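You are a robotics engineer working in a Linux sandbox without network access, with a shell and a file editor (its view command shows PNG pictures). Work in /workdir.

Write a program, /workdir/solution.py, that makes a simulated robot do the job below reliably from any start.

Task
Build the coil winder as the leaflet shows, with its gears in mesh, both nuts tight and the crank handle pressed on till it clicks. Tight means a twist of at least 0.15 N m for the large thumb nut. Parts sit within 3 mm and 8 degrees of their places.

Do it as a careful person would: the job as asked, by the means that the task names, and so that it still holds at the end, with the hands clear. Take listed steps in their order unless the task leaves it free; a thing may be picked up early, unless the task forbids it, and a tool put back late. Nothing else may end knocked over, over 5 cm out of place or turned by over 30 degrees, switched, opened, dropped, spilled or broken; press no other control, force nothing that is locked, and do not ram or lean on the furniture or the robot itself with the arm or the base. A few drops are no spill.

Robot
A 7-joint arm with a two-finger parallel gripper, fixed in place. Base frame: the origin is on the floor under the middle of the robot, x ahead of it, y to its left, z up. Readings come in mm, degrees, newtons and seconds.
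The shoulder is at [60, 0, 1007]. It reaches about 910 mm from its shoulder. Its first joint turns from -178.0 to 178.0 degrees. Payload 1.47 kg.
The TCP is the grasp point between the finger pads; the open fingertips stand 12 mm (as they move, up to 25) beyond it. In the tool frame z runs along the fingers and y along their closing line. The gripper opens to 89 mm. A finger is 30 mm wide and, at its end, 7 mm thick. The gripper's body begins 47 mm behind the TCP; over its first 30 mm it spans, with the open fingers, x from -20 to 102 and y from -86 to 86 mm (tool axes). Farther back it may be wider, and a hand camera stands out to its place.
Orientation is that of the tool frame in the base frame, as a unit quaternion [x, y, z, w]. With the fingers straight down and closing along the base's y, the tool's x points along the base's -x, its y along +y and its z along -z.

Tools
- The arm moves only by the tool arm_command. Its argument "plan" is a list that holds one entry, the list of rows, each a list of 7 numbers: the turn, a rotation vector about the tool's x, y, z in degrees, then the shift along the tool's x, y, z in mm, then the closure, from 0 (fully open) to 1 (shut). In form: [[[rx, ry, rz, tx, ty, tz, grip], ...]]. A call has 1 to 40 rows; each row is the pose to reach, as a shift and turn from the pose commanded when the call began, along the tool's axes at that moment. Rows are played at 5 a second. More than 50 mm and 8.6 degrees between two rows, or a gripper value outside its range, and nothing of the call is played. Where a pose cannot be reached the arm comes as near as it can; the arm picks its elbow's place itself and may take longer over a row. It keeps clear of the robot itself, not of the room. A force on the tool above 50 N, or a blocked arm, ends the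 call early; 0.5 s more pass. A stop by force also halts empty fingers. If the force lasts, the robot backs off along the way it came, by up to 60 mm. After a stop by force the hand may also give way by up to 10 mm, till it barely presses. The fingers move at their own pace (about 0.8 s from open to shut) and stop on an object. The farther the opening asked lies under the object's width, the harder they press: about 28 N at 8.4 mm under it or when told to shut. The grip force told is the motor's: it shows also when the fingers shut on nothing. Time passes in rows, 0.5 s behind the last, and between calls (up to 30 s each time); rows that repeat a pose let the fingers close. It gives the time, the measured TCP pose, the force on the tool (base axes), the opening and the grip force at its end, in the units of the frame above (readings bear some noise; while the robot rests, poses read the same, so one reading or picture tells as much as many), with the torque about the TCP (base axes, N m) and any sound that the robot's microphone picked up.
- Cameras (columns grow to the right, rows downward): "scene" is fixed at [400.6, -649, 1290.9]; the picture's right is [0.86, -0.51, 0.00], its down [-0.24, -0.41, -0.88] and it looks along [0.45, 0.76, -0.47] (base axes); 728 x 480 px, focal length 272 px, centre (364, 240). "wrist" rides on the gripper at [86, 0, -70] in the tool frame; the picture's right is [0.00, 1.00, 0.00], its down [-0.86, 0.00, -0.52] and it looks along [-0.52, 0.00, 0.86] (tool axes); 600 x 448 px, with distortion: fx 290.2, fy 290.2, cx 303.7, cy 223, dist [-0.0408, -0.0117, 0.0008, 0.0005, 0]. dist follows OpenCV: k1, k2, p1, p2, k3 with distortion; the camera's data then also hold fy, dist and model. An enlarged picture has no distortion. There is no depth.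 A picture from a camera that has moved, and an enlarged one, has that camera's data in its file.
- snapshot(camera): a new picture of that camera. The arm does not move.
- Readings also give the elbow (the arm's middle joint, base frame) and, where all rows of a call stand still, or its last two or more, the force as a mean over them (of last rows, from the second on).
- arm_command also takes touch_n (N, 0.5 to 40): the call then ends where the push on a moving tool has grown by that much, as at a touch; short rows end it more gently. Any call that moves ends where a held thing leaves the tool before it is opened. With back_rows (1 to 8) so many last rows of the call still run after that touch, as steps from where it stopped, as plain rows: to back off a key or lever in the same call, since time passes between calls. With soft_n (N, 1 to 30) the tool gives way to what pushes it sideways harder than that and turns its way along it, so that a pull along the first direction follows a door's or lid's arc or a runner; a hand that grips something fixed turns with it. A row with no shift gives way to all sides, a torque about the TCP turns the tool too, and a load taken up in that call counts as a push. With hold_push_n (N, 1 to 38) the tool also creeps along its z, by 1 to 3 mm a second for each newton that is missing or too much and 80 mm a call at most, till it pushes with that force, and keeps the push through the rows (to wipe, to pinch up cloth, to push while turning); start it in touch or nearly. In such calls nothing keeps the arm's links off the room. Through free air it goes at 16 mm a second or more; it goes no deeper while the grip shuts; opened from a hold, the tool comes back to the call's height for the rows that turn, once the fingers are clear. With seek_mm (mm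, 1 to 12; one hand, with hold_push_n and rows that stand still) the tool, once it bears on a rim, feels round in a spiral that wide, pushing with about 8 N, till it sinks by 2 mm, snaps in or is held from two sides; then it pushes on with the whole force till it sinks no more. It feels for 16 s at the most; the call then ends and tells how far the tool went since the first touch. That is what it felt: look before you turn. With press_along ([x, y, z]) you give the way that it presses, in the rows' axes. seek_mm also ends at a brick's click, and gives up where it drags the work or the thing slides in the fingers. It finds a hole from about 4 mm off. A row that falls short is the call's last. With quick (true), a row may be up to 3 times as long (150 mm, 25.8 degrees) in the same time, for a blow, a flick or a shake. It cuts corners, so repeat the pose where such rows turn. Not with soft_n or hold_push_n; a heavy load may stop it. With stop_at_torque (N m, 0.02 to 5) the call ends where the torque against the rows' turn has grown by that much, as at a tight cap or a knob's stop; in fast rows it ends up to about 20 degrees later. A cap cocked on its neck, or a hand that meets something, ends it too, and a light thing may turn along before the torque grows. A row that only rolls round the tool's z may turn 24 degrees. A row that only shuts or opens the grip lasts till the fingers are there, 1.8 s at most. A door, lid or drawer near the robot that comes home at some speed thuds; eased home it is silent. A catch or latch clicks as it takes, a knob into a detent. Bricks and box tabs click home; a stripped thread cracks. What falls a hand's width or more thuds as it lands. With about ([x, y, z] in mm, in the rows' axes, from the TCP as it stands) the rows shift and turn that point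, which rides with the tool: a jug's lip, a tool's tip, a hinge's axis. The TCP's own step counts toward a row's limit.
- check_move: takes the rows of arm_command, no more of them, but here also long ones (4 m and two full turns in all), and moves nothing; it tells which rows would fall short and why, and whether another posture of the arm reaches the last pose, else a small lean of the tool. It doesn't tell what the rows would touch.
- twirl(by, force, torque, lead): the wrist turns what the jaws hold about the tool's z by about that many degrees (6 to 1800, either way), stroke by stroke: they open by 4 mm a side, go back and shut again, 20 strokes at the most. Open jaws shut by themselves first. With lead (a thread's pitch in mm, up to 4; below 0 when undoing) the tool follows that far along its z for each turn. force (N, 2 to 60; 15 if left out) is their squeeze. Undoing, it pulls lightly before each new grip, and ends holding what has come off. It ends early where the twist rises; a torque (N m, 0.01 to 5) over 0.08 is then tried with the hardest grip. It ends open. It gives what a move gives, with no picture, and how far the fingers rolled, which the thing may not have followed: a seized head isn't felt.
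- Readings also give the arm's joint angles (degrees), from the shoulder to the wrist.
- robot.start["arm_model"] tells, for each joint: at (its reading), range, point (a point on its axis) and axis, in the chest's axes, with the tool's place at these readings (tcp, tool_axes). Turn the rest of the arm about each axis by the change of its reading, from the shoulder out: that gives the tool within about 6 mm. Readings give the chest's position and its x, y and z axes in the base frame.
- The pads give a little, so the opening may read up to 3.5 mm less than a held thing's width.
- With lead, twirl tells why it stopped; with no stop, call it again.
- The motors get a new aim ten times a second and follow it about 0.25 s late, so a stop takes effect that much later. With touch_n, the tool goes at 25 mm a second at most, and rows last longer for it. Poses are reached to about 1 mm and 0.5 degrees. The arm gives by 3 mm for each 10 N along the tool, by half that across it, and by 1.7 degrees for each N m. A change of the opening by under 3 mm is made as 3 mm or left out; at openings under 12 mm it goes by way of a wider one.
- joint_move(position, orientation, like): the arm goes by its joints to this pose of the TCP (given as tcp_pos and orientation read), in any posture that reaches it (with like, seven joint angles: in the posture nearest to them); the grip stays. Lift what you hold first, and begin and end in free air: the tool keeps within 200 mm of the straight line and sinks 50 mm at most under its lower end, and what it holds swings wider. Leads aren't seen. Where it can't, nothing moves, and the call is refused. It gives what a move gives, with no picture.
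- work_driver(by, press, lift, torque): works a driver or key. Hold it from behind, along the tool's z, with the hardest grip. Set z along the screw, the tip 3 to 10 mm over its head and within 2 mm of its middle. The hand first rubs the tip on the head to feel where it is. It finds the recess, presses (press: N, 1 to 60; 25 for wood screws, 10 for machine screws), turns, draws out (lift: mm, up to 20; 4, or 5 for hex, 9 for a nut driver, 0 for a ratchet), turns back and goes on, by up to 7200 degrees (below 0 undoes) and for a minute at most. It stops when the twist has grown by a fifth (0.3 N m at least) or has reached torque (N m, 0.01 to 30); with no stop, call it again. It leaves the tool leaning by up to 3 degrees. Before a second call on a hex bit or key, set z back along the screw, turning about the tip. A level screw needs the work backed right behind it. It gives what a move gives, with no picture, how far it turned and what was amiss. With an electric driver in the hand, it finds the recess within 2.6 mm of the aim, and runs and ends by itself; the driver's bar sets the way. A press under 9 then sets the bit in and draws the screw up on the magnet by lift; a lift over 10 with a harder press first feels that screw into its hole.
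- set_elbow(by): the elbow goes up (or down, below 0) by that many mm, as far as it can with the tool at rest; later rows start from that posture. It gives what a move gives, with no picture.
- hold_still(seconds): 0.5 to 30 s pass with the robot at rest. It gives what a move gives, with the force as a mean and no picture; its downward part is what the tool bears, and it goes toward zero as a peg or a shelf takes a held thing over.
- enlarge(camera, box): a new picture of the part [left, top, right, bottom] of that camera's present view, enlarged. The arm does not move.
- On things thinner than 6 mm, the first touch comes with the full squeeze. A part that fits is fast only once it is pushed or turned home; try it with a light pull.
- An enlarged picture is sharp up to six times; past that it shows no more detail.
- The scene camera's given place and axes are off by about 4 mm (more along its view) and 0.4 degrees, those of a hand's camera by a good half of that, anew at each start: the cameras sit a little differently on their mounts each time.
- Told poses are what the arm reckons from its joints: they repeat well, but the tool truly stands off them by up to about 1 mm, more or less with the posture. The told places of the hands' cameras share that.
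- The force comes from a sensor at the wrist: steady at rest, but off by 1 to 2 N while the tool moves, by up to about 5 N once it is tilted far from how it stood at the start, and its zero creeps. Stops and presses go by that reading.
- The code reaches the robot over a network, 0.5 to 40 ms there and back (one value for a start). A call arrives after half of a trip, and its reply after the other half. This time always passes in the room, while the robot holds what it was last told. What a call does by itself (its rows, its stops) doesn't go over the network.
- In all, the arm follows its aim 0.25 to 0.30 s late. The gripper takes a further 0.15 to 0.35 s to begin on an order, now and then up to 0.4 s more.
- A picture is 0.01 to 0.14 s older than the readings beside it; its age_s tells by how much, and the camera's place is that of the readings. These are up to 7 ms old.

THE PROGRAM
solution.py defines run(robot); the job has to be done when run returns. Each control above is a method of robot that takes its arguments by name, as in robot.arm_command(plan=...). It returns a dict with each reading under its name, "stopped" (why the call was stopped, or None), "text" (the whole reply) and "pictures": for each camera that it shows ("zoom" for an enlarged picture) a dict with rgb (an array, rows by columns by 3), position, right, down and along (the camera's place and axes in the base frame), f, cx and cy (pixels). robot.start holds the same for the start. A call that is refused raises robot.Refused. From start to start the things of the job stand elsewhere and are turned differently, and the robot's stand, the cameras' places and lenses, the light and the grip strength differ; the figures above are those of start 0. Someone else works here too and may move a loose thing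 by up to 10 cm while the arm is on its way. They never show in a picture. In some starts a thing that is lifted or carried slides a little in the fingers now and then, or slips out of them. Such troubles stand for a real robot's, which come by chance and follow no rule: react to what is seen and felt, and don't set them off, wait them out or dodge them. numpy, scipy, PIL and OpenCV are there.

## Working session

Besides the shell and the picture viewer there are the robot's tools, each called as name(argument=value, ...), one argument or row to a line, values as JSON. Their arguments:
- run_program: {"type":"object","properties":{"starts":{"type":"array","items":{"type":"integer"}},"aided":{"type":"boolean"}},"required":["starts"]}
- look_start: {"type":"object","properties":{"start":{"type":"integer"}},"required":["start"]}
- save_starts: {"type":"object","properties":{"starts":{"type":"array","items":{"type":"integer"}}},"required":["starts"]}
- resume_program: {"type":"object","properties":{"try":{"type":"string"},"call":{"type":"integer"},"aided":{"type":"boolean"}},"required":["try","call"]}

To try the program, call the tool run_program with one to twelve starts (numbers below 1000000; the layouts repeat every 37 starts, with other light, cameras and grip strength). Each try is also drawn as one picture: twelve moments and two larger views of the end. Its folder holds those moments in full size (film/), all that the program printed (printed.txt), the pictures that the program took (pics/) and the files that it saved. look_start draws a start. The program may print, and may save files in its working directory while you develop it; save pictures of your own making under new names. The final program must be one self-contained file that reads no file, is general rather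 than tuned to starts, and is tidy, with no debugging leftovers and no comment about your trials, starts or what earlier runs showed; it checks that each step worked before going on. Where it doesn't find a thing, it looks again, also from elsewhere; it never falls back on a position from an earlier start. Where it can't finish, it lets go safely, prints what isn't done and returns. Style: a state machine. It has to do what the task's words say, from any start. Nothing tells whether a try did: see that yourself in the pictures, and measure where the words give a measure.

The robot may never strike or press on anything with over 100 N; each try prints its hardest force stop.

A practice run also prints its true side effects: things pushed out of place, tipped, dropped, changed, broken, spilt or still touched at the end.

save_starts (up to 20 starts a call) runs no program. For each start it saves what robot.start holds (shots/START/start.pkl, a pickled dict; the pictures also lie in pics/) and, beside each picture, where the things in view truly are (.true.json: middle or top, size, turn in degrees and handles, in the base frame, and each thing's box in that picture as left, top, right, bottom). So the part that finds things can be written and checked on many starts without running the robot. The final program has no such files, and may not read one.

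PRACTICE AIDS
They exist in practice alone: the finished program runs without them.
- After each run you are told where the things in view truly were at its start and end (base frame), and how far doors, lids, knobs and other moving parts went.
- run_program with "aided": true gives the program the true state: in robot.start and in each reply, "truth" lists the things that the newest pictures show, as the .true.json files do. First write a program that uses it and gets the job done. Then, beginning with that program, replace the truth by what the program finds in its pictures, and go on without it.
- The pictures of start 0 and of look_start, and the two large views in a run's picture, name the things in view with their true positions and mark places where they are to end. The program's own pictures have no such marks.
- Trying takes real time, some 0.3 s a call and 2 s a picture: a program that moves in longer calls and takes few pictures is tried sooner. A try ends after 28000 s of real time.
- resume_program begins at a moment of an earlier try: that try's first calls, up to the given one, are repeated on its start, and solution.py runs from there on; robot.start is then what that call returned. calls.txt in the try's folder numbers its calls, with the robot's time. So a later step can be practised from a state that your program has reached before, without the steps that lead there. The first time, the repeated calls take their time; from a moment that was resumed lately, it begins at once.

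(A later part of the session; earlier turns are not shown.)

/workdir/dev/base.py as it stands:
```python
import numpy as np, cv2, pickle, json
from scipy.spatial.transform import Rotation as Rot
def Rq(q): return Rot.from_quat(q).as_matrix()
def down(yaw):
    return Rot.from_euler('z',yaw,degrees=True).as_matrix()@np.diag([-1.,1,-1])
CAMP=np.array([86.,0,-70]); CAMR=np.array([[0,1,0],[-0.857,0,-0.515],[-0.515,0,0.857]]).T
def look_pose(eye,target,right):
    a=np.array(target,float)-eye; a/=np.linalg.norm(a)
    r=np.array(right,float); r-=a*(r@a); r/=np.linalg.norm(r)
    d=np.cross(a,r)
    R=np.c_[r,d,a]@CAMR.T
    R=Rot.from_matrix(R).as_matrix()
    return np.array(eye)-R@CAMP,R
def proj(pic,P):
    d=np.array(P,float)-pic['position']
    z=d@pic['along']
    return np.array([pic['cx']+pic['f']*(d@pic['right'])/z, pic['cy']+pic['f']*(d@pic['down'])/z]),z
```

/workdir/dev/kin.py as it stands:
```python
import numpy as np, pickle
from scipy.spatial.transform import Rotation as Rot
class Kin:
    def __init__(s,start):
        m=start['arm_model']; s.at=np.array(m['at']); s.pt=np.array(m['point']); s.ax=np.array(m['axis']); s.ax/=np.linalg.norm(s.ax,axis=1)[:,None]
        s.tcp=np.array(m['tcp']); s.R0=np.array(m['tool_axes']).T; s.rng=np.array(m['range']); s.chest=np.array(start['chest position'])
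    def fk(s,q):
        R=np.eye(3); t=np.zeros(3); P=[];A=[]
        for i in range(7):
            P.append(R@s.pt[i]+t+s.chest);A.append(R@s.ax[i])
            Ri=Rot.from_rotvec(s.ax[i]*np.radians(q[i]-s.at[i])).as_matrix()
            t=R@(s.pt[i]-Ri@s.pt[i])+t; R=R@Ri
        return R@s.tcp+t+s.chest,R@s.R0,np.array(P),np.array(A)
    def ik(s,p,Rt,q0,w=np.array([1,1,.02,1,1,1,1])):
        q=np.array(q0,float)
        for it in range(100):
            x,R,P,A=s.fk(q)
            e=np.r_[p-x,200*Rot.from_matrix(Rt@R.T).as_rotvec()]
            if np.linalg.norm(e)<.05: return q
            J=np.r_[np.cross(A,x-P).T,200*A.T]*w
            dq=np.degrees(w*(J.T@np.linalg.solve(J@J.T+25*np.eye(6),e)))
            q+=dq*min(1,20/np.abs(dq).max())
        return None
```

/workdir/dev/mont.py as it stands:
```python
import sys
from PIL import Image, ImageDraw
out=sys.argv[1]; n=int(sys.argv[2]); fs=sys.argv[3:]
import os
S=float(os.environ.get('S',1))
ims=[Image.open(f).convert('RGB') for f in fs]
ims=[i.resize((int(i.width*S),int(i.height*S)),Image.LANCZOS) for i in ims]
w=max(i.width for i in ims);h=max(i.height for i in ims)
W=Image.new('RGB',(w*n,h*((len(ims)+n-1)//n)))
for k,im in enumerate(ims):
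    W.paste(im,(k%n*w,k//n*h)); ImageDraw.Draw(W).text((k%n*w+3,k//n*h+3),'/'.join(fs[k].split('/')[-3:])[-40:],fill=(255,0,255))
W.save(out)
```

```bash
cd /workdir; cat > /tmp/t.py <<'E'
import pickle,numpy as np,os
from PIL import Image
D=pickle.load(open('runs/005_start0/data.pkl','rb'))
os.makedirs('/tmp/d',exist_ok=True)
for k,v in D.items(): Image.fromarray(v['rgb']).save(f'/tmp/d/{k}.png')
print([(k,v['rgb'].shape[:2],int(v['f'])) for k,v in D.items()])
E
python3 /tmp/t.py; grep -c refused runs/005_start0/printed.txt; head -30 runs/005_start0/printed.txt; cd /tmp/d; S=0.7 python3 /workdir/dev/mont.py /tmp/a.png 4 cal0.png cal2.png p0_0.png p5_0.png p1_0.png p2_0.png p4_0.png p7_0.png p8_0.png p11_0.png p1_2.png p2_2.png p4_2.png p0_2_0.png p0_2_2.png p9_2.png
```

```text
[('cal0', (447, 600), 417), ('calz0', (447, 600), 1062), ('cal1', (447, 600), 417), ('calz1', (447, 600), 1062), ('cal2', (447, 600), 417), ('calz2', (447, 600), 1062), ('cal3', (447, 600), 416), ('calz3', (447, 600), 1062), ('cal4', (447, 600), 416), ('calz4', (447, 600), 1062), ('p0_0', (447, 600), 546), ('p0_0_0', (447, 600), 1576), ('p0_0_1', (447, 600), 1590), ('p0_0_2', (447, 600), 1596), ('p0_0_3', (447, 600), 1588), ('p0_0_4', (447, 600), 1569), ('p1_0', (447, 600), 1155), ('p2_0', (447, 600), 1162), ('p3_0', (447, 600), 3411), ('p4_0', (447, 600), 1905), ('p5_0', (447, 600), 566), ('p5_0_0', (447, 600), 1570), ('p5_0_1', (447, 600), 1600), ('p5_0_2', (447, 600), 1593), ('p5_0_3', (447, 600), 1590), ('p5_0_4', (447, 600), 1564), ('p6_0', (447, 600), 2274), ('p7_0', (447, 600), 1121), ('p9_0', (447, 600), 2537), ('p11_0', (447, 600), 2194), ('p0_1', (447, 600), 446), ('p0_1_0', (447, 600), 1454), ('p0_1_1', (447, 600), 1394), ('p0_1_2', (447, 600), 1332), ('p0_1_3', (447, 600), 1244), ('p0_1_4',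 (447, 600), 1111), ('p1_1', (447, 600), 1155), ('p2_1', (447, 600), 1162), ('p3_1', (447, 600), 3325), ('p4_1', (447, 600), 1930), ('p5_1', (447, 600), 465), ('p5_1_0', (447, 600), 1298), ('p5_1_1', (447, 600), 1311), ('p5_1_2', (447, 600), 1331), ('p5_1_3', (447, 600), 1310), ('p5_1_4', (447, 600), 1278), ('p6_1', (447, 600), 2274), ('p7_1', (447, 600), 1117), ('p8_1', (447, 600), 1637), ('p9_1', (447, 600), 2522), ('p11_1', (447, 600), 2230), ('p0_2', (447, 600), 914), ('p0_2_0', (447, 600), 2581), ('p0_2_1', (447, 600), 2635), ('p0_2_2', (447, 600), 2671), ('p0_2_3', (447, 600), 2687), ('p0_2_4', (447, 600), 2639), ('p1_2', (447, 600), 1771), ('p2_2', (447, 600), 1234), ('p4_2', (447, 600), 2881), ('p6_2', (447, 600), 3402), ('p7_2', (447, 600), 1703), ('p9_2', (447, 600), 3762)]
10
[541. 340. 872.] [541.2, 340.3, 872.3] [34.3, 28.1, 1.2, 95.0, -0.7, 57.0, -144.3]
[541. 340. 872.] [541.1, 339.9, 872.5] [33.8, 28.0, 1.7, 95.1, -1.0, 57.0, -99.1]
[541. 340. 872.] [541.1, 339.8, 872.5] [35.5, 28.0, -0.4, 95.0, 0.2, 57.0, -55.0]
[541. 340. 872.] [540.7, 339.8, 872.3] [34.6, 28.0, 0.8, 95.1, -0.5, 57.0, -9.5]
[541. 340. 872.] [541.4, 340.3, 872.2] [36.6, 28.1, -1.7, 94.9, 1.1, 57.1, 34.7]
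[510.1 318.1 880.6] [510.2, 318.0, 880.6] [-18.2, 15.6, 49.1, 132.0, -48.3, 9.6, 37.2]
[404.  636.7 837.6] [404.3, 637.1, 837.5] [49.3, 42.3, 13.5, 92.0, -24.2, 16.7, 16.9]
[379.2 520.8 826.6] [379.2, 520.5, 826.8] [47.6, 25.8, 7.7, 121.7, -27.6, 1.9, 22.5]
[424.  253.4 821.6] [423.7, 253.7, 821.5] [-13.0, 9.3, 59.5, 153.5, 52.7, -15.8, -46.3]
[466.  495.8 831.6] [466.2, 496.1, 831.5] [35.4, 30.0, 13.1, 114.0, -30.3, 6.6, 23.4]
[559.6  76.3 870.6] [559.2, 76.1, 870.3] [-55.3, 8.6, 57.3, 142.1, -45.7, 3.6, 35.8]
[418.5 186.5 828.6] [418.7, 186.7, 828.9] [-46.4, -6.4, 61.9, 161.9, -49.1, -14.6, 40.7]
[401.2 365.4 828.6] [400.9, 365.3, 828.9] [47.6, 11.0, 8.0, 143.5, 46.4, -8.0, -39.6]
refused it found no way there; nothing moved
[335.9  85.8 831.6] [400.9, 365.3, 829.0] [47.6, 11.0, 8.1, 143.5, 46.4, -8.0, -39.6]
576 is not a number from 0 to 448
[525.3 465.3 822.6] [525.1, 465.3, 823.1] [58.3, 33.4, -11.4, 110.0, 29.5, 7.0, -22.9]
[459.7 153.4 824.6] [459.8, 153.6, 824.5] [16.9, 1.0, 4.2, 161.3, 0.4, -13.5, -0.3]
[ 400  200 1000] [400.1, 200.1, 1000.0] [47.4, -16.2, -15.4, 127.5, -4.3, 68.2, -145.5]
[516.4 330.9 844.9] [516.2, 330.9, 844.9] [31.4, 20.8, 5.6, 113.9, -7.8, 36.8, -157.8]
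[404.  650.9 841.9] [403.7, 650.5, 841.6] [45.8, 63.6, 38.9, 50.3, -40.2, 67.8, -149.4]
[380.  534.9 830.9] [379.7, 535.1, 830.9] [49.1, 32.9, 12.5, 98.0, -14.2, 41.9, -154.6]
[430.3 266.1 825.9] [430.2, 266.2, 825.5] [16.4, 6.5, 19.6, 138.3, -10.3, 27.5, -155.2]
[468.7 509.7 835.9] [468.5, 509.7, 835.8] [37.0, 38.9, 19.1, 88.6, -19.9, 46.9, -151.8]
[570.9  84.9 834.9] [571.1, 86.6, 834.9] [0.6, 14.8, 9.8, 124.7, -9.3, 32.3, -156.4]
[426.4 198.3 832.9] [427.0, 198.6, 832.6] [46.2, -1.5, -17.2, 146.3, -6.8, 26.6, -157.8]
[404.7 379.1 832.9] [405.3, 379.1, 832.4] [35.8, 14.4, 12.5, 125.8, -10.6, 32.0, -155.6]
[345.8  96.  835.9] [346.1, 96.1, 835.7] [56.6, -32.2, -43.8, 165.9, -41.9, 36.9, -132.8]
[529.3 478.9 826.9] [529.9, 479.0, 827.1] [28.7, 44.1, 23.7, 82.6, -24.6, 49.4, -150.0]
[468.9 164.3 828.9] [469.3, 164.2, 828.8] [2.0, 3.3, 20.2, 141.7, -8.2, 26.7, -156.9]Traceback (most recent call last):
  File "/workdir/dev/mont.py", line 6, in <module>
    ims=[Image.open(f).convert('RGB') for f in fs]
         ~~~~~~~~~~^^^
    fp = builtins.open(filename, "rb")
FileNotFoundError: [Errno 2] No such file or directory: 'p8_0.png'
```

View /tmp/a.png

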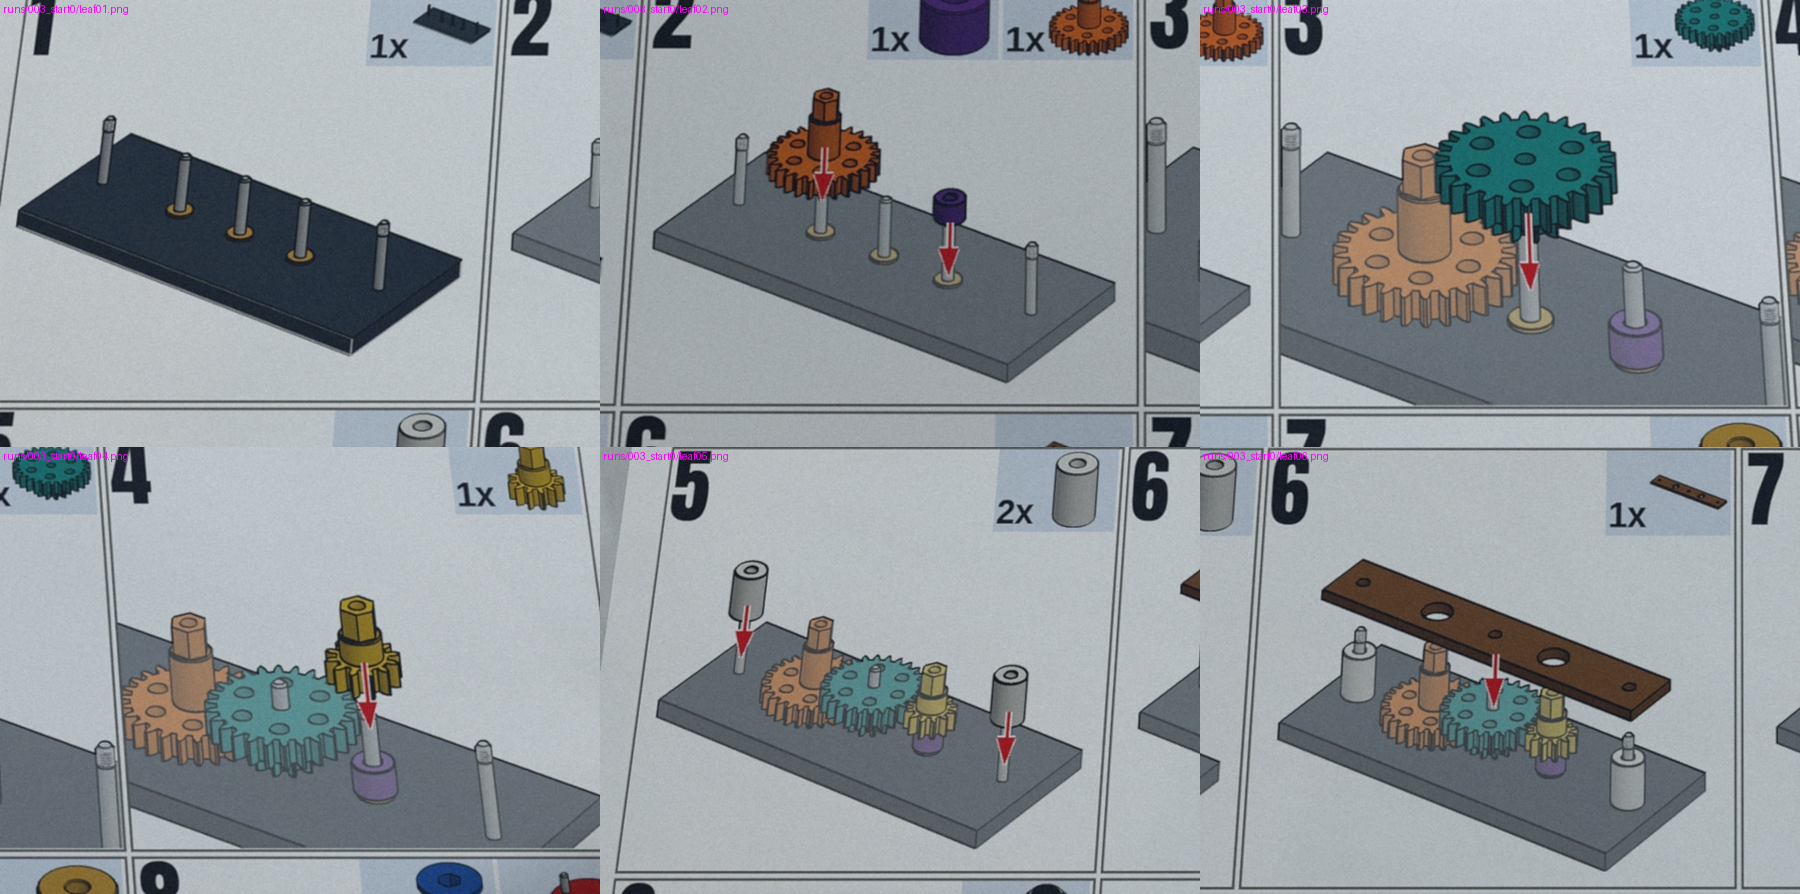

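```bash
cd /tmp/d; S=0.75 python3 /workdir/dev/mont.py /tmp/m.png 4 cal0.png cal2.png p0_0.png p5_0.png p1_0.png p2_0.png p4_0.png p7_0.png p11_0.png p1_2.png p2_2.png p4_2.png p0_2_0.png p0_2_2.png p9_2.png p7_2.png
```

```text
(no output)
```

View /tmp/m.png

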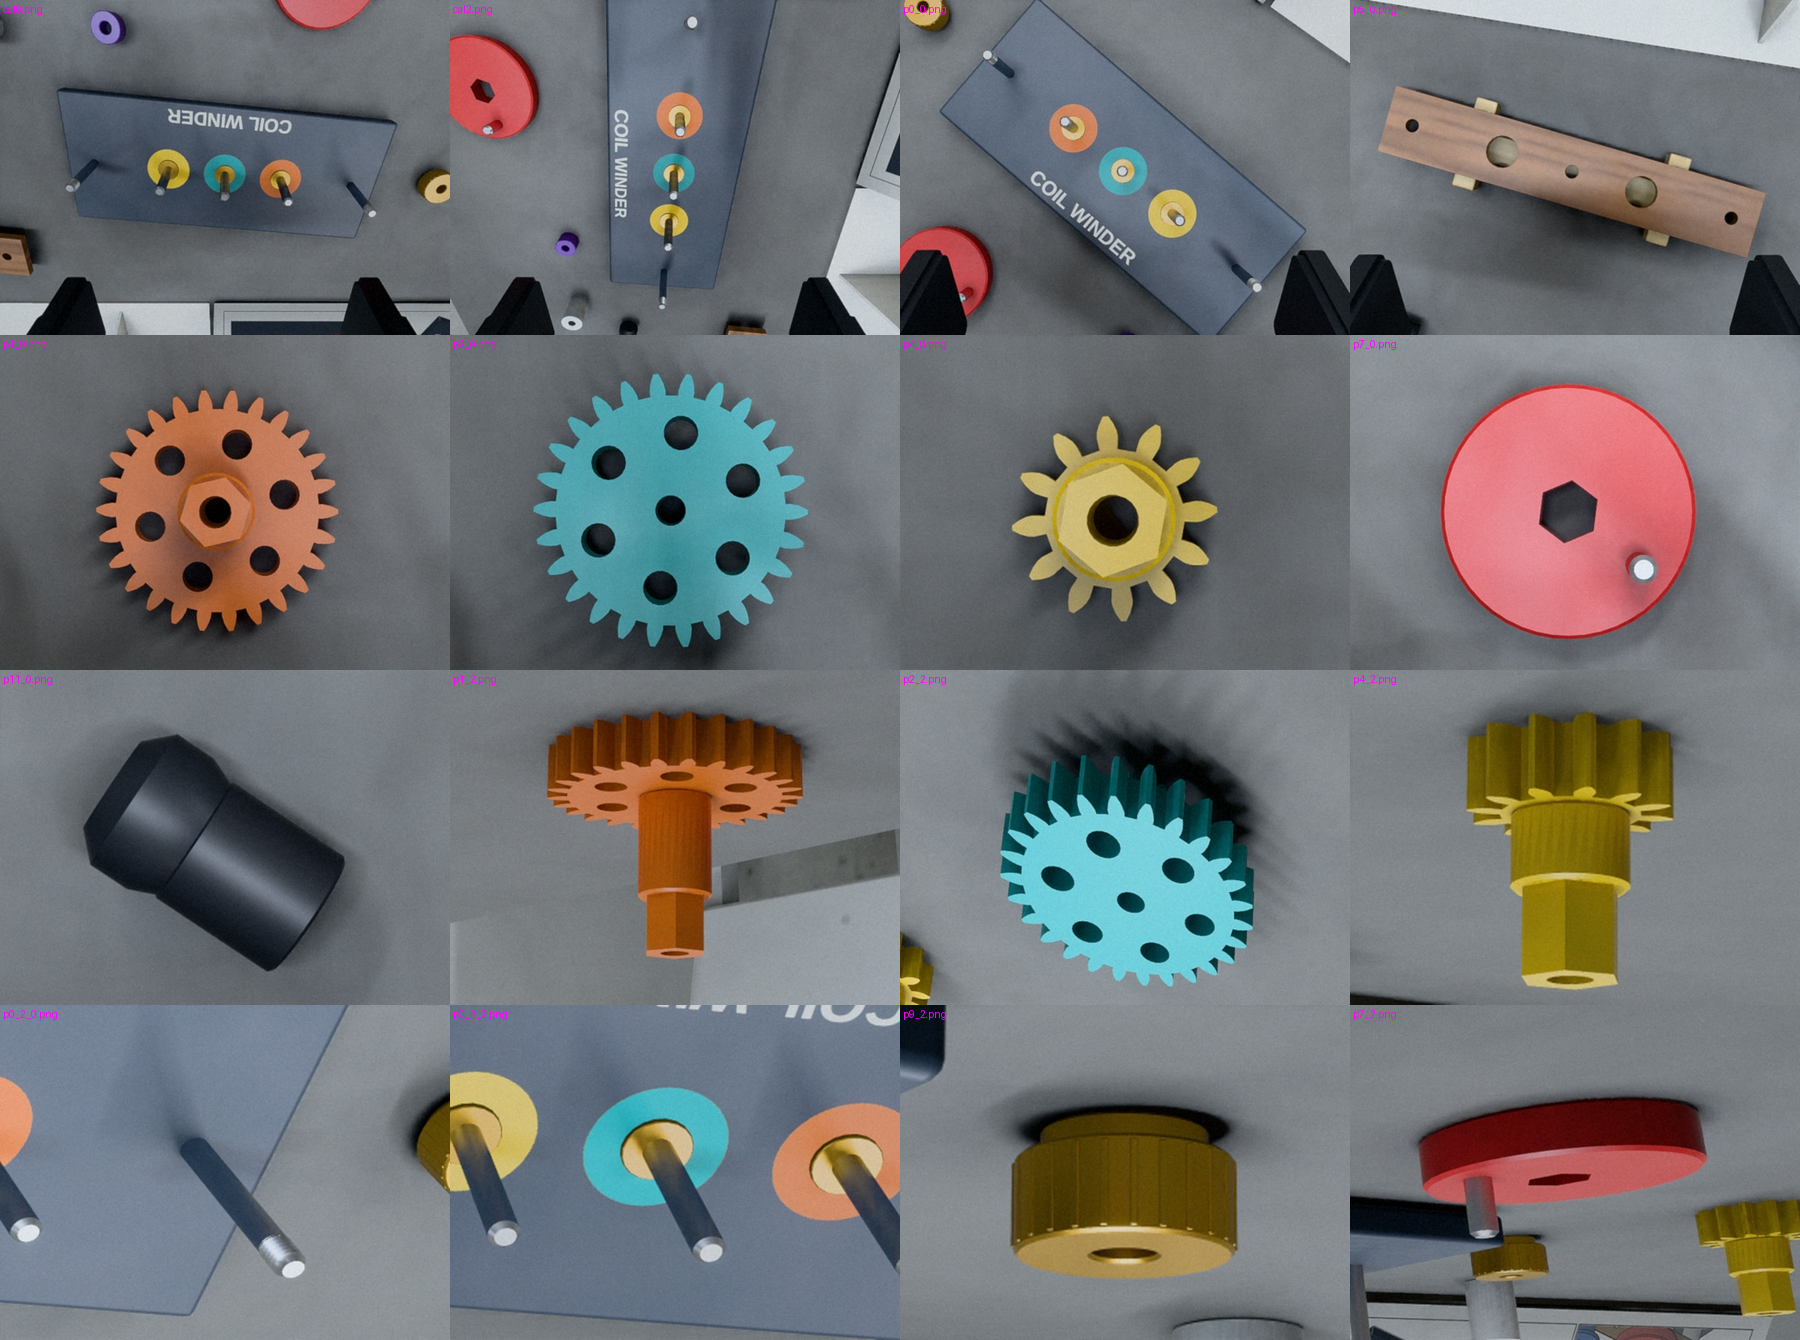

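```bash
cd /workdir
cat dev/base.py dev/kin.py > solution.py; cat >> solution.py <<'E'
import time
DATA={}
def run(robot):
    K=Kin(robot.start)
    def jm(p,R,like):
        q=K.ik(np.array(p,float),R,like)
        return robot.joint_move(position=list(map(float,p)),orientation=Rot.from_matrix(R).as_quat().tolist(),like=q.tolist())
    def show(tag,r): print(tag,r['time_s'],r['tcp_pos'],r['orientation'],r['force'],r['gripper_width'],r['gripper_force'],r['joint angles'],r['stopped'])
    r=jm([400,-70,780],down(-90),[0,20,0,100,0,80,-90]); show('jm',r)
    for g in (0,.15,.3,.45,.6,.75,.85,1):
        t=time.time()
        r=robot.arm_command(plan=[[[0,0,0,0,0,0,g]]])
        show(f'grip {g}',r)
        if g==0: print(r['text'],list(r.keys()),list(r['pictures'].keys()),time.time()-t)
        z=robot.enlarge(camera='wrist',box=[0,0,600,448])['pictures']['zoom']
        DATA[f'g{g}']=dict(z,tcp=r['tcp_pos'],q=r['orientation'],w=r['gripper_width'])
        d=r['tcp_pos'][2]-736
        r=robot.arm_command(plan=[[[0,0,0,0,0,d*i/30,g] for i in range(1,31)]],touch_n=2)
        show(' touch',r)
        if g==0: print(r['text'])
        r=robot.hold_still(seconds=0.5); show(' still',r)
        r=robot.arm_command(plan=[[[0,0,0,0,0,-15,g]]]); show(' up',r)
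    r=robot.arm_command(plan=[[[0,0,0,0,0,-40*i,1] for i in (1,2,3)]]); show(' up',r)
    for b in ([260,230,420,336],):
        DATA['scene']=robot.enlarge(camera='scene',box=b)['pictures']['zoom']
    r=jm([484,340,850],down(-90),[30,20,0,100,0,80,-60]); show('jm',r)
    r=robot.arm_command(plan=[[[0,0,0,0,-10,30*i,1] for i in (1,2,3)]]); show('dn',r)
    for i in range(1):
        r=robot.arm_command(plan=[[[0,0,0,0,i*1.5,0,1] for i in range(1,21)]],touch_n=12); show('push',r); print(r['text'])
    r=robot.arm_command(plan=[[[0,0,0,0,-10,0,1],[0,0,0,0,-10,-40,1]]]); show('up',r)
    pickle.dump(DATA,open('data.pkl','wb'))
E
cat > /tmp/t.py <<'E'
import pickle,numpy as np
np.set_printoptions(precision=3,suppress=True,linewidth=150)
for s in range(0,20,2):
    d=pickle.load(open(f'shots/{s}/start.pkl','rb')); w=d['pictures']['wrist']; R=np.array(d['arm_model']['tool_axes']).T
    print(R.T@(w['position']-np.array(d['tcp_pos'])),R.T@w['along'],R.T@w['right'],w['f'],w['cx'],w['cy'],w['dist'],w['rgb'].shape)
E
python3 /tmp/t.py
```

```text
[ 85.693   0.129 -70.809] [-0.517  0.001  0.856] [-0.     1.    -0.002] 290.2 303.7 223.0 [-0.041 -0.012  0.001  0.001  0.   ] (448, 600, 3)
[ 85.965  -0.043 -70.843] [-0.517  0.001  0.856] [ 0.002  1.    -0.   ] 290.2 303.7 223.0 [-0.041 -0.012  0.001  0.001  0.   ] (448, 600, 3)
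[ 85.757  -0.033 -70.952] [-0.518 -0.001  0.856] [0.    1.    0.001] 290.2 303.7 223.0 [-0.041 -0.012  0.001  0.001  0.   ] (448, 600, 3)
[ 85.586  -0.004 -70.917] [-0.518 -0.001  0.855] [-0.  1.  0.] 290.2 303.7 223.0 [-0.041 -0.012  0.001  0.001  0.   ] (448, 600, 3)
[ 85.578  -0.13  -71.006] [-0.516 -0.     0.857] [-0.002  1.    -0.001] 290.2 303.7 223.0 [-0.041 -0.012  0.001  0.001  0.   ] (448, 600, 3)
[ 85.8    -0.268 -71.1  ] [-0.518 -0.001  0.855] [-0.     1.     0.001] 290.2 303.7 223.0 [-0.041 -0.012  0.001  0.001  0.   ] (448, 600, 3)
[ 85.936   0.233 -70.977] [-0.516 -0.001  0.857] [-0.001  1.     0.   ] 290.2 303.7 223.0 [-0.041 -0.012  0.001  0.001  0.   ] (448, 600, 3)
[ 86.25    0.077 -70.94 ] [-0.518 -0.002  0.856] [-0.     1.     0.002] 290.2 303.7 223.0 [-0.041 -0.012  0.001  0.001  0.   ] (448, 600, 3)
[ 85.386  -0.111 -71.017] [-0.517 -0.001  0.856] [0.001 1.    0.002] 290.2 303.7 223.0 [-0.041 -0.012  0.001  0.001  0.   ] (448, 600, 3)
[ 85.221   0.017 -71.274] [-0.517  0.     0.856] [-0.001  1.    -0.001] 290.2 303.7 223.0 [-0.041 -0.012  0.001  0.001  0.   ] (448, 600, 3)
```

run_program(
  starts=[0],
)

```text
start 0: the program ran to its end; ended at 68 s after 47 calls; force stops 0; side effects: none; picture: runs/006_start0/film.png
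truly, at the start (base frame, mm): winder base middle [541.0, 340.0, 755.0], turned -95.0 degrees; orange crank gear middle [422.0, 670.0, 752.0], turned 165.0 degrees; teal double gear middle [399.0, 553.0, 741.0], turned -129.0 degrees; purple riser middle [455.0, 275.0, 736.0], turned -110.0 degrees; yellow spindle gear middle [490.0, 525.0, 746.0], turned -139.0 degrees; walnut top plate middle [597.0, 82.0, 745.0], turned -97.0 degrees; white pillar middle [452.0, 204.0, 743.0], turned -170.0 degrees; red hand wheel middle [427.0, 393.0, 743.0], turned -80.0 degrees; blue bobbin middle [372.0, 97.0, 746.0], turned -13.0 degrees; large thumb nut middle [552.0, 492.0, 737.0], turned 25.0 degrees; large thumb nut middle [480.0, 30.0, 737.0], turned -6.0 degrees; black crank handle middle [495.0, 167.0, 739.0], turned -103.0 degrees
truly, at the end (base frame, mm): winder base middle [541.0, 340.0, 755.0], turned -95.0 degrees; orange crank gear middle [422.0, 670.0, 752.0], turned 165.0 degrees; teal double gear middle [399.0, 553.0, 741.0], turned -129.0 degrees; purple riser middle [455.0, 275.0, 736.0], turned -110.0 degrees; walnut top plate middle [597.0, 82.0, 745.0], turned -97.0 degrees; white pillar middle [452.0, 204.0, 743.0], turned -170.0 degrees; white pillar middle [635.0, 557.0, 743.0], turned -35.0 degrees; red hand wheel middle [427.0, 393.0, 743.0], turned -80.0 degrees; blue bobbin middle [372.0, 97.0, 746.0], turned -13.0 degrees; large thumb nut middle [552.0, 492.0, 737.0], turned 25.0 degrees; large thumb nut middle [480.0, 30.0, 737.0], turned -6.0 degrees; black crank handle middle [495.0, 167.0, 739.0], turned -103.0 degrees; plate rest middle [597.0, 82.0, 736.0], turned -97.0 degrees; winder leaflet middle [769.0, 540.0, 863.0], turned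 -90.0 degrees; turntable leaflet middle [771.0, 115.0, 863.0], turned 90.0 degrees
 force on the tool changed by as much as was asked; the commanded pose now lies on the row's line, as far along as the tool got
 still 49.8 [399.8, -69.7, 755.0] [0.707, 0.707, -0.001, 0.001] [0.1, -0.2, 0.2] 12.9 0.0 [-11.2, 4.8, -0.3, 154.4, -0.5, 20.7, -101.1] None
 up 50.5 [399.9, -69.8, 770.0] [0.707, 0.707, -0.001, 0.002] [0.4, 0.0, 0.2] 12.9 0.1 [-11.2, 1.6, -0.3, 154.5, -0.5, 23.8, -101.1] None
grip 1 51.6 [399.9, -69.8, 769.9] [0.707, 0.707, -0.001, 0.002] [0.1, 0.1, 0.1] 0.0 23.3 [-11.2, 1.7, -0.3, 154.4, -0.5, 23.8, -101.2] None
 touch 55.4 [400.3, -69.8, 754.2] [0.707, 0.707, -0.001, 0.001] [0.2, 0.0, 0.4] 0.0 22.9 [-11.2, 5.0, -0.3, 154.4, -0.4, 20.5, -101.2] stopped in row 16: the force on the tool changed by as much as was asked; the commanded pose now lies on the row's line, as far along as the tool got
 still 56.5 [400.3, -69.8, 754.2] [0.707, 0.707, -0.001, 0.001] [0.0, 0.0, 0.2] 0.0 23.0 [-11.2, 5.0, -0.3, 154.4, -0.5, 20.5, -101.1] None
 up 57.2 [399.8, -69.9, 769.0] [0.707, 0.707, -0.001, 0.002] [-0.2, -0.1, -0.1] 0.0 22.9 [-11.2, 1.9, -0.3, 154.4, -0.5, 23.6, -101.1] None
 up 58.4 [399.4, -69.6, 888.7] [0.707, 0.707, 0.0, 0.001] [-0.3, 0.2, 0.1] 0.0 22.5 [-10.8, -17.7, -0.8, 148.8, -0.4, 48.9, -101.3] None
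jm 60.9 [484.8, 339.5, 849.8] [0.707, 0.707, 0.0, 0.0] [0.0, 0.0, 0.1] 0.0 23.1 [37.0, 21.7, 1.8, 108.8, -0.9, 49.6, -50.8] None
dn 62.8 [473.8, 340.0, 760.1] [0.707, 0.707, 0.0, 0.0] [-0.1, 0.0, 0.1] 0.0 22.9 [37.3, 30.1, 2.2, 113.0, -1.9, 37.0, -49.3] None
push 66.3 [488.1, 341.1, 759.6] [0.708, 0.707, -0.001, 0.0] [-1.2, -0.4, 0.3] 0.0 22.7 [36.4, 31.9, 2.3, 109.9, -1.9, 38.3, -50.1] stopped in row 15: the force on the tool changed by as much as was asked; the commanded pose now lies on the row's line, as far along as the tool got
time_s: 66.3
tcp_pos: [488.1, 341.1, 759.6]
orientation: [0.708, 0.707, -0.001, 0.0]
force: [-1.2, -0.4, 0.3]
wrist_torque: [-0.03, 0.03, -0.02]
gripper_width: 0.0
gripper_force: 22.7
joint angles: [36.4, 31.9, 2.3, 109.9, -1.9, 38.3, -50.1]
elbow: [218.9, 120.1, 1227.9]
joints allow a turn about the tool's z of: [260.0, -160.0]
chest position: [-0.0, 0.1, 1007.1]
chest axes: [[1.0, 0.0, 0.0], [0.0, 1.0, 0.0], [0.0, 0.0, 1.0]]
stopped in row 15: the force on the tool changed by as much as was asked; the commanded pose now lies on the row's line, as far along as the tool got
up 68.0 [478.4, 340.0, 799.9] [0.707, 0.707, 0.0, 0.0] [0.0, -0.1, -0.1] 0.0 22.8 [36.4, 25.9, 2.9, 111.7, -1.9, 42.4, -49.6] None
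```

```bash
cd /workdir; cat runs/006_start0/printed.txt | cut -c1-220
```

```text
jm 2.4 [399.6, -70.1, 779.8] [0.708, 0.706, -0.002, 0.001] [0.1, 0.2, 0.0] 88.8 0.1 [-5.3, -0.3, -6.3, 154.2, -0.5, 26.1, -101.1] None
grip 0 3.1 [399.9, -69.8, 780.0] [0.707, 0.707, -0.002, 0.001] [0.0, 0.2, 0.0] 88.8 0.1 [-5.3, -0.3, -6.3, 154.2, -0.5, 26.1, -101.0] None
time_s: 3.1
tcp_pos: [399.9, -69.8, 780.0]
orientation: [0.707, 0.707, -0.002, 0.001]
force: [0.0, 0.2, 0.0]
mean force: [0.08, 0.17, 0.07]
wrist_torque: [-0.02, 0.0, 0.0]
gripper_width: 88.8
gripper_force: 0.1
joint angles: [-5.3, -0.3, -6.3, 154.2, -0.5, 26.1, -101.0]
elbow: [110.1, -10.2, 1300.1]
joints allow a turn about the tool's z of: [270.0, -70.0]
chest position: [-0.0, 0.1, 1007.1]
chest axes: [[1.0, 0.0, 0.0], [0.0, 1.0, 0.0], [0.0, 0.0, 1.0]] ['stopped', 'text', 'time_s', 'tcp_pos', 'orientation', 'force', 'mean force', 'wrist_torque', 'gripper_width', 'gripper_force', 'joint angles', 'elbow', "j
 touch 9.2 [400.3, -69.4, 742.5] [0.707, 0.707, -0.002, 0.001] [-0.1, 0.1, 0.6] 88.8 0.0 [-11.1, 7.7, -0.4, 154.2, -0.4, 18.2, -101.1] stopped in row 28: the force on the tool changed by as much as was asked; the command
time_s: 9.2
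tcp_pos: [400.3, -69.4, 742.5]
orientation: [0.707, 0.707, -0.002, 0.001]
force: [-0.1, 0.1, 0.6]
wrist_torque: [0.0, 0.0, 0.01]
gripper_width: 88.8
gripper_force: 0.0
joint angles: [-11.1, 7.7, -0.4, 154.2, -0.4, 18.2, -101.1]
elbow: [149.0, -18.1, 1289.9]
joints allow a turn about the tool's z of: [320.0, -80.0]
chest position: [-0.0, 0.1, 1007.1]
chest axes: [[1.0, 0.0, 0.0], [0.0, 1.0, 0.0], [0.0, 0.0, 1.0]]
stopped in row 28: the force on the tool changed by as much as was asked; the commanded pose now lies on the row's line, as far along as the tool got
 still 10.2 [400.3, -69.4, 742.5] [0.707, 0.707, -0.002, 0.001] [0.1, 0.0, 0.1] 88.8 0.1 [-11.1, 7.6, -0.4, 154.2, -0.5, 18.2, -101.0] None
 up 11.0 [399.7, -69.7, 757.2] [0.707, 0.707, -0.001, 0.001] [0.0, 0.1, 0.0] 88.8 0.1 [-11.1, 4.3, -0.4, 154.5, -0.5, 21.2, -101.1] None
grip 0.15 12.1 [399.6, -69.7, 757.2] [0.707, 0.707, -0.001, 0.001] [0.1, 0.1, 0.1] 75.9 0.1 [-11.1, 4.3, -0.4, 154.5, -0.5, 21.2, -101.1] None
 touch 16.2 [399.7, -69.8, 747.0] [0.707, 0.707, -0.001, 0.001] [0.3, 0.0, 0.5] 75.9 0.2 [-11.2, 6.6, -0.4, 154.3, -0.4, 19.0, -101.2] stopped in row 17: the force on the tool changed by as much as was asked; the command
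 still 17.2 [399.7, -69.8, 747.0] [0.707, 0.707, -0.001, 0.001] [0.1, 0.1, 0.3] 75.9 0.1 [-11.2, 6.6, -0.4, 154.3, -0.4, 19.0, -101.1] None
 up 17.9 [399.6, -69.8, 762.0] [0.707, 0.707, -0.001, 0.001] [0.0, -0.1, 0.0] 75.9 0.1 [-11.2, 3.3, -0.4, 154.5, -0.5, 22.2, -101.1] None
grip 0.3 19.1 [399.7, -69.9, 762.1] [0.707, 0.707, -0.001, 0.001] [0.0, -0.1, 0.0] 61.9 0.1 [-11.2, 3.3, -0.4, 154.4, -0.5, 22.2, -101.1] None
 touch 22.6 [400.0, -69.9, 750.5] [0.707, 0.707, -0.001, 0.001] [0.2, 0.1, 0.2] 61.9 0.1 [-11.2, 5.8, -0.4, 154.4, -0.5, 19.8, -101.1] stopped in row 15: the force on the tool changed by as much as was asked; the command
 still 23.6 [400.0, -69.9, 750.5] [0.707, 0.707, -0.001, 0.001] [0.0, 0.1, 0.0] 61.9 0.1 [-11.2, 5.8, -0.4, 154.4, -0.5, 19.8, -101.1] None
 up 24.4 [399.4, -69.7, 765.0] [0.707, 0.707, -0.001, 0.001] [0.1, 0.1, 0.0] 61.9 0.1 [-11.2, 2.6, -0.4, 154.5, -0.5, 22.8, -101.1] None
grip 0.45 25.7 [399.6, -69.7, 765.0] [0.707, 0.707, -0.001, 0.001] [0.2, 0.0, 0.0] 48.7 0.2 [-11.2, 2.6, -0.4, 154.5, -0.5, 22.8, -101.1] None
 touch 29.2 [399.8, -70.0, 753.1] [0.707, 0.707, -0.001, 0.001] [0.4, 0.0, 0.7] 48.7 0.1 [-11.2, 5.3, -0.4, 154.4, -0.4, 20.3, -101.2] stopped in row 14: the force on the tool changed by as much as was asked; the command
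 still 30.2 [399.8, -70.0, 753.1] [0.707, 0.707, -0.001, 0.001] [0.2, 0.0, 0.7] 48.7 0.1 [-11.2, 5.3, -0.4, 154.4, -0.5, 20.3, -101.2] None
 up 30.9 [400.4, -70.2, 768.1] [0.707, 0.707, -0.001, 0.002] [0.2, 0.0, 0.2] 48.7 0.1 [-11.2, 2.1, -0.4, 154.4, -0.5, 23.4, -101.2] None
grip 0.6 32.3 [400.2, -70.2, 767.9] [0.707, 0.707, -0.001, 0.002] [0.1, 0.0, 0.3] 36.1 0.1 [-11.2, 2.1, -0.4, 154.4, -0.5, 23.4, -101.2] None
 touch 35.7 [400.1, -70.1, 754.4] [0.707, 0.707, -0.001, 0.001] [0.1, -0.2, 0.3] 36.1 0.0 [-11.2, 4.9, -0.4, 154.4, -0.5, 20.6, -101.2] stopped in row 14: the force on the tool changed by as much as was asked; the comman
 still 36.7 [400.1, -70.1, 754.4] [0.707, 0.707, -0.001, 0.001] [0.1, -0.1, 0.2] 36.1 0.1 [-11.2, 4.9, -0.4, 154.4, -0.5, 20.5, -101.1] None
 up 37.4 [399.3, -70.1, 769.5] [0.707, 0.707, -0.001, 0.002] [0.1, 0.0, 0.0] 36.1 0.0 [-11.2, 1.7, -0.4, 154.5, -0.5, 23.6, -101.2] None
grip 0.75 38.6 [399.4, -70.1, 769.5] [0.707, 0.707, -0.001, 0.002] [0.1, 0.1, 0.0] 22.1 0.1 [-11.2, 1.8, -0.4, 154.5, -0.5, 23.6, -101.2] None
 touch 42.2 [400.1, -70.0, 755.1] [0.707, 0.707, -0.001, 0.001] [0.1, 0.1, 0.3] 22.1 0.1 [-11.2, 4.8, -0.3, 154.4, -0.5, 20.7, -101.2] stopped in row 15: the force on the tool changed by as much as was asked; the command
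 still 43.2 [400.1, -70.0, 755.2] [0.707, 0.707, -0.001, 0.002] [0.0, 0.2, 0.3] 22.1 0.1 [-11.2, 4.8, -0.4, 154.4, -0.5, 20.7, -101.1] None
 up 43.9 [399.4, -69.7, 769.8] [0.707, 0.707, -0.001, 0.001] [0.1, 0.0, 0.0] 22.1 0.1 [-11.2, 1.6, -0.3, 154.5, -0.5, 23.8, -101.1] None
grip 0.85 45.1 [399.5, -69.7, 769.8] [0.707, 0.707, -0.001, 0.001] [0.0, -0.1, 0.0] 12.9 0.1 [-11.2, 1.6, -0.3, 154.5, -0.5, 23.8, -101.1] None
 touch 48.8 [399.8, -69.7, 755.0] [0.707, 0.707, -0.001, 0.001] [0.1, -0.2, 0.4] 12.9 0.1 [-11.2, 4.8, -0.3, 154.4, -0.4, 20.7, -101.2] stopped in row 16: the force on the tool changed by as much as was asked; the comman
 still 49.8 [399.8, -69.7, 755.0] [0.707, 0.707, -0.001, 0.001] [0.1, -0.2, 0.2] 12.9 0.0 [-11.2, 4.8, -0.3, 154.4, -0.5, 20.7, -101.1] None
 up 50.5 [399.9, -69.8, 770.0] [0.707, 0.707, -0.001, 0.002] [0.4, 0.0, 0.2] 12.9 0.1 [-11.2, 1.6, -0.3, 154.5, -0.5, 23.8, -101.1] None
grip 1 51.6 [399.9, -69.8, 769.9] [0.707, 0.707, -0.001, 0.002] [0.1, 0.1, 0.1] 0.0 23.3 [-11.2, 1.7, -0.3, 154.4, -0.5, 23.8, -101.2] None
 touch 55.4 [400.3, -69.8, 754.2] [0.707, 0.707, -0.001, 0.001] [0.2, 0.0, 0.4] 0.0 22.9 [-11.2, 5.0, -0.3, 154.4, -0.4, 20.5, -101.2] stopped in row 16: the force on the tool changed by as much as was asked; the command
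 still 56.5 [400.3, -69.8, 754.2] [0.707, 0.707, -0.001, 0.001] [0.0, 0.0, 0.2] 0.0 23.0 [-11.2, 5.0, -0.3, 154.4, -0.5, 20.5, -101.1] None
 up 57.2 [399.8, -69.9, 769.0] [0.707, 0.707, -0.001, 0.002] [-0.2, -0.1, -0.1] 0.0 22.9 [-11.2, 1.9, -0.3, 154.4, -0.5, 23.6, -101.1] None
 up 58.4 [399.4, -69.6, 888.7] [0.707, 0.707, 0.0, 0.001] [-0.3, 0.2, 0.1] 0.0 22.5 [-10.8, -17.7, -0.8, 148.8, -0.4, 48.9, -101.3] None
jm 60.9 [484.8, 339.5, 849.8] [0.707, 0.707, 0.0, 0.0] [0.0, 0.0, 0.1] 0.0 23.1 [37.0, 21.7, 1.8, 108.8, -0.9, 49.6, -50.8] None
dn 62.8 [473.8, 340.0, 760.1] [0.707, 0.707, 0.0, 0.0] [-0.1, 0.0, 0.1] 0.0 22.9 [37.3, 30.1, 2.2, 113.0, -1.9, 37.0, -49.3] None
push 66.3 [488.1, 341.1, 759.6] [0.708, 0.707, -0.001, 0.0] [-1.2, -0.4, 0.3] 0.0 22.7 [36.4, 31.9, 2.3, 109.9, -1.9, 38.3, -50.1] stopped in row 15: the force on the tool changed by as much as was asked; the commanded p
time_s: 66.3
tcp_pos: [488.1, 341.1, 759.6]
orientation: [0.708, 0.707, -0.001, 0.0]
force: [-1.2, -0.4, 0.3]
wrist_torque: [-0.03, 0.03, -0.02]
gripper_width: 0.0
gripper_force: 22.7
joint angles: [36.4, 31.9, 2.3, 109.9, -1.9, 38.3, -50.1]
elbow: [218.9, 120.1, 1227.9]
joints allow a turn about the tool's z of: [260.0, -160.0]
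chest position: [-0.0, 0.1, 1007.1]
chest axes: [[1.0, 0.0, 0.0], [0.0, 1.0, 0.0], [0.0, 0.0, 1.0]]
stopped in row 15: the force on the tool changed by as much as was asked; the commanded pose now lies on the row's line, as far along as the tool got
up 68.0 [478.4, 340.0, 799.9] [0.707, 0.707, 0.0, 0.0] [0.0, -0.1, -0.1] 0.0 22.8 [36.4, 25.9, 2.9, 111.7, -1.9, 42.4, -49.6] None
```

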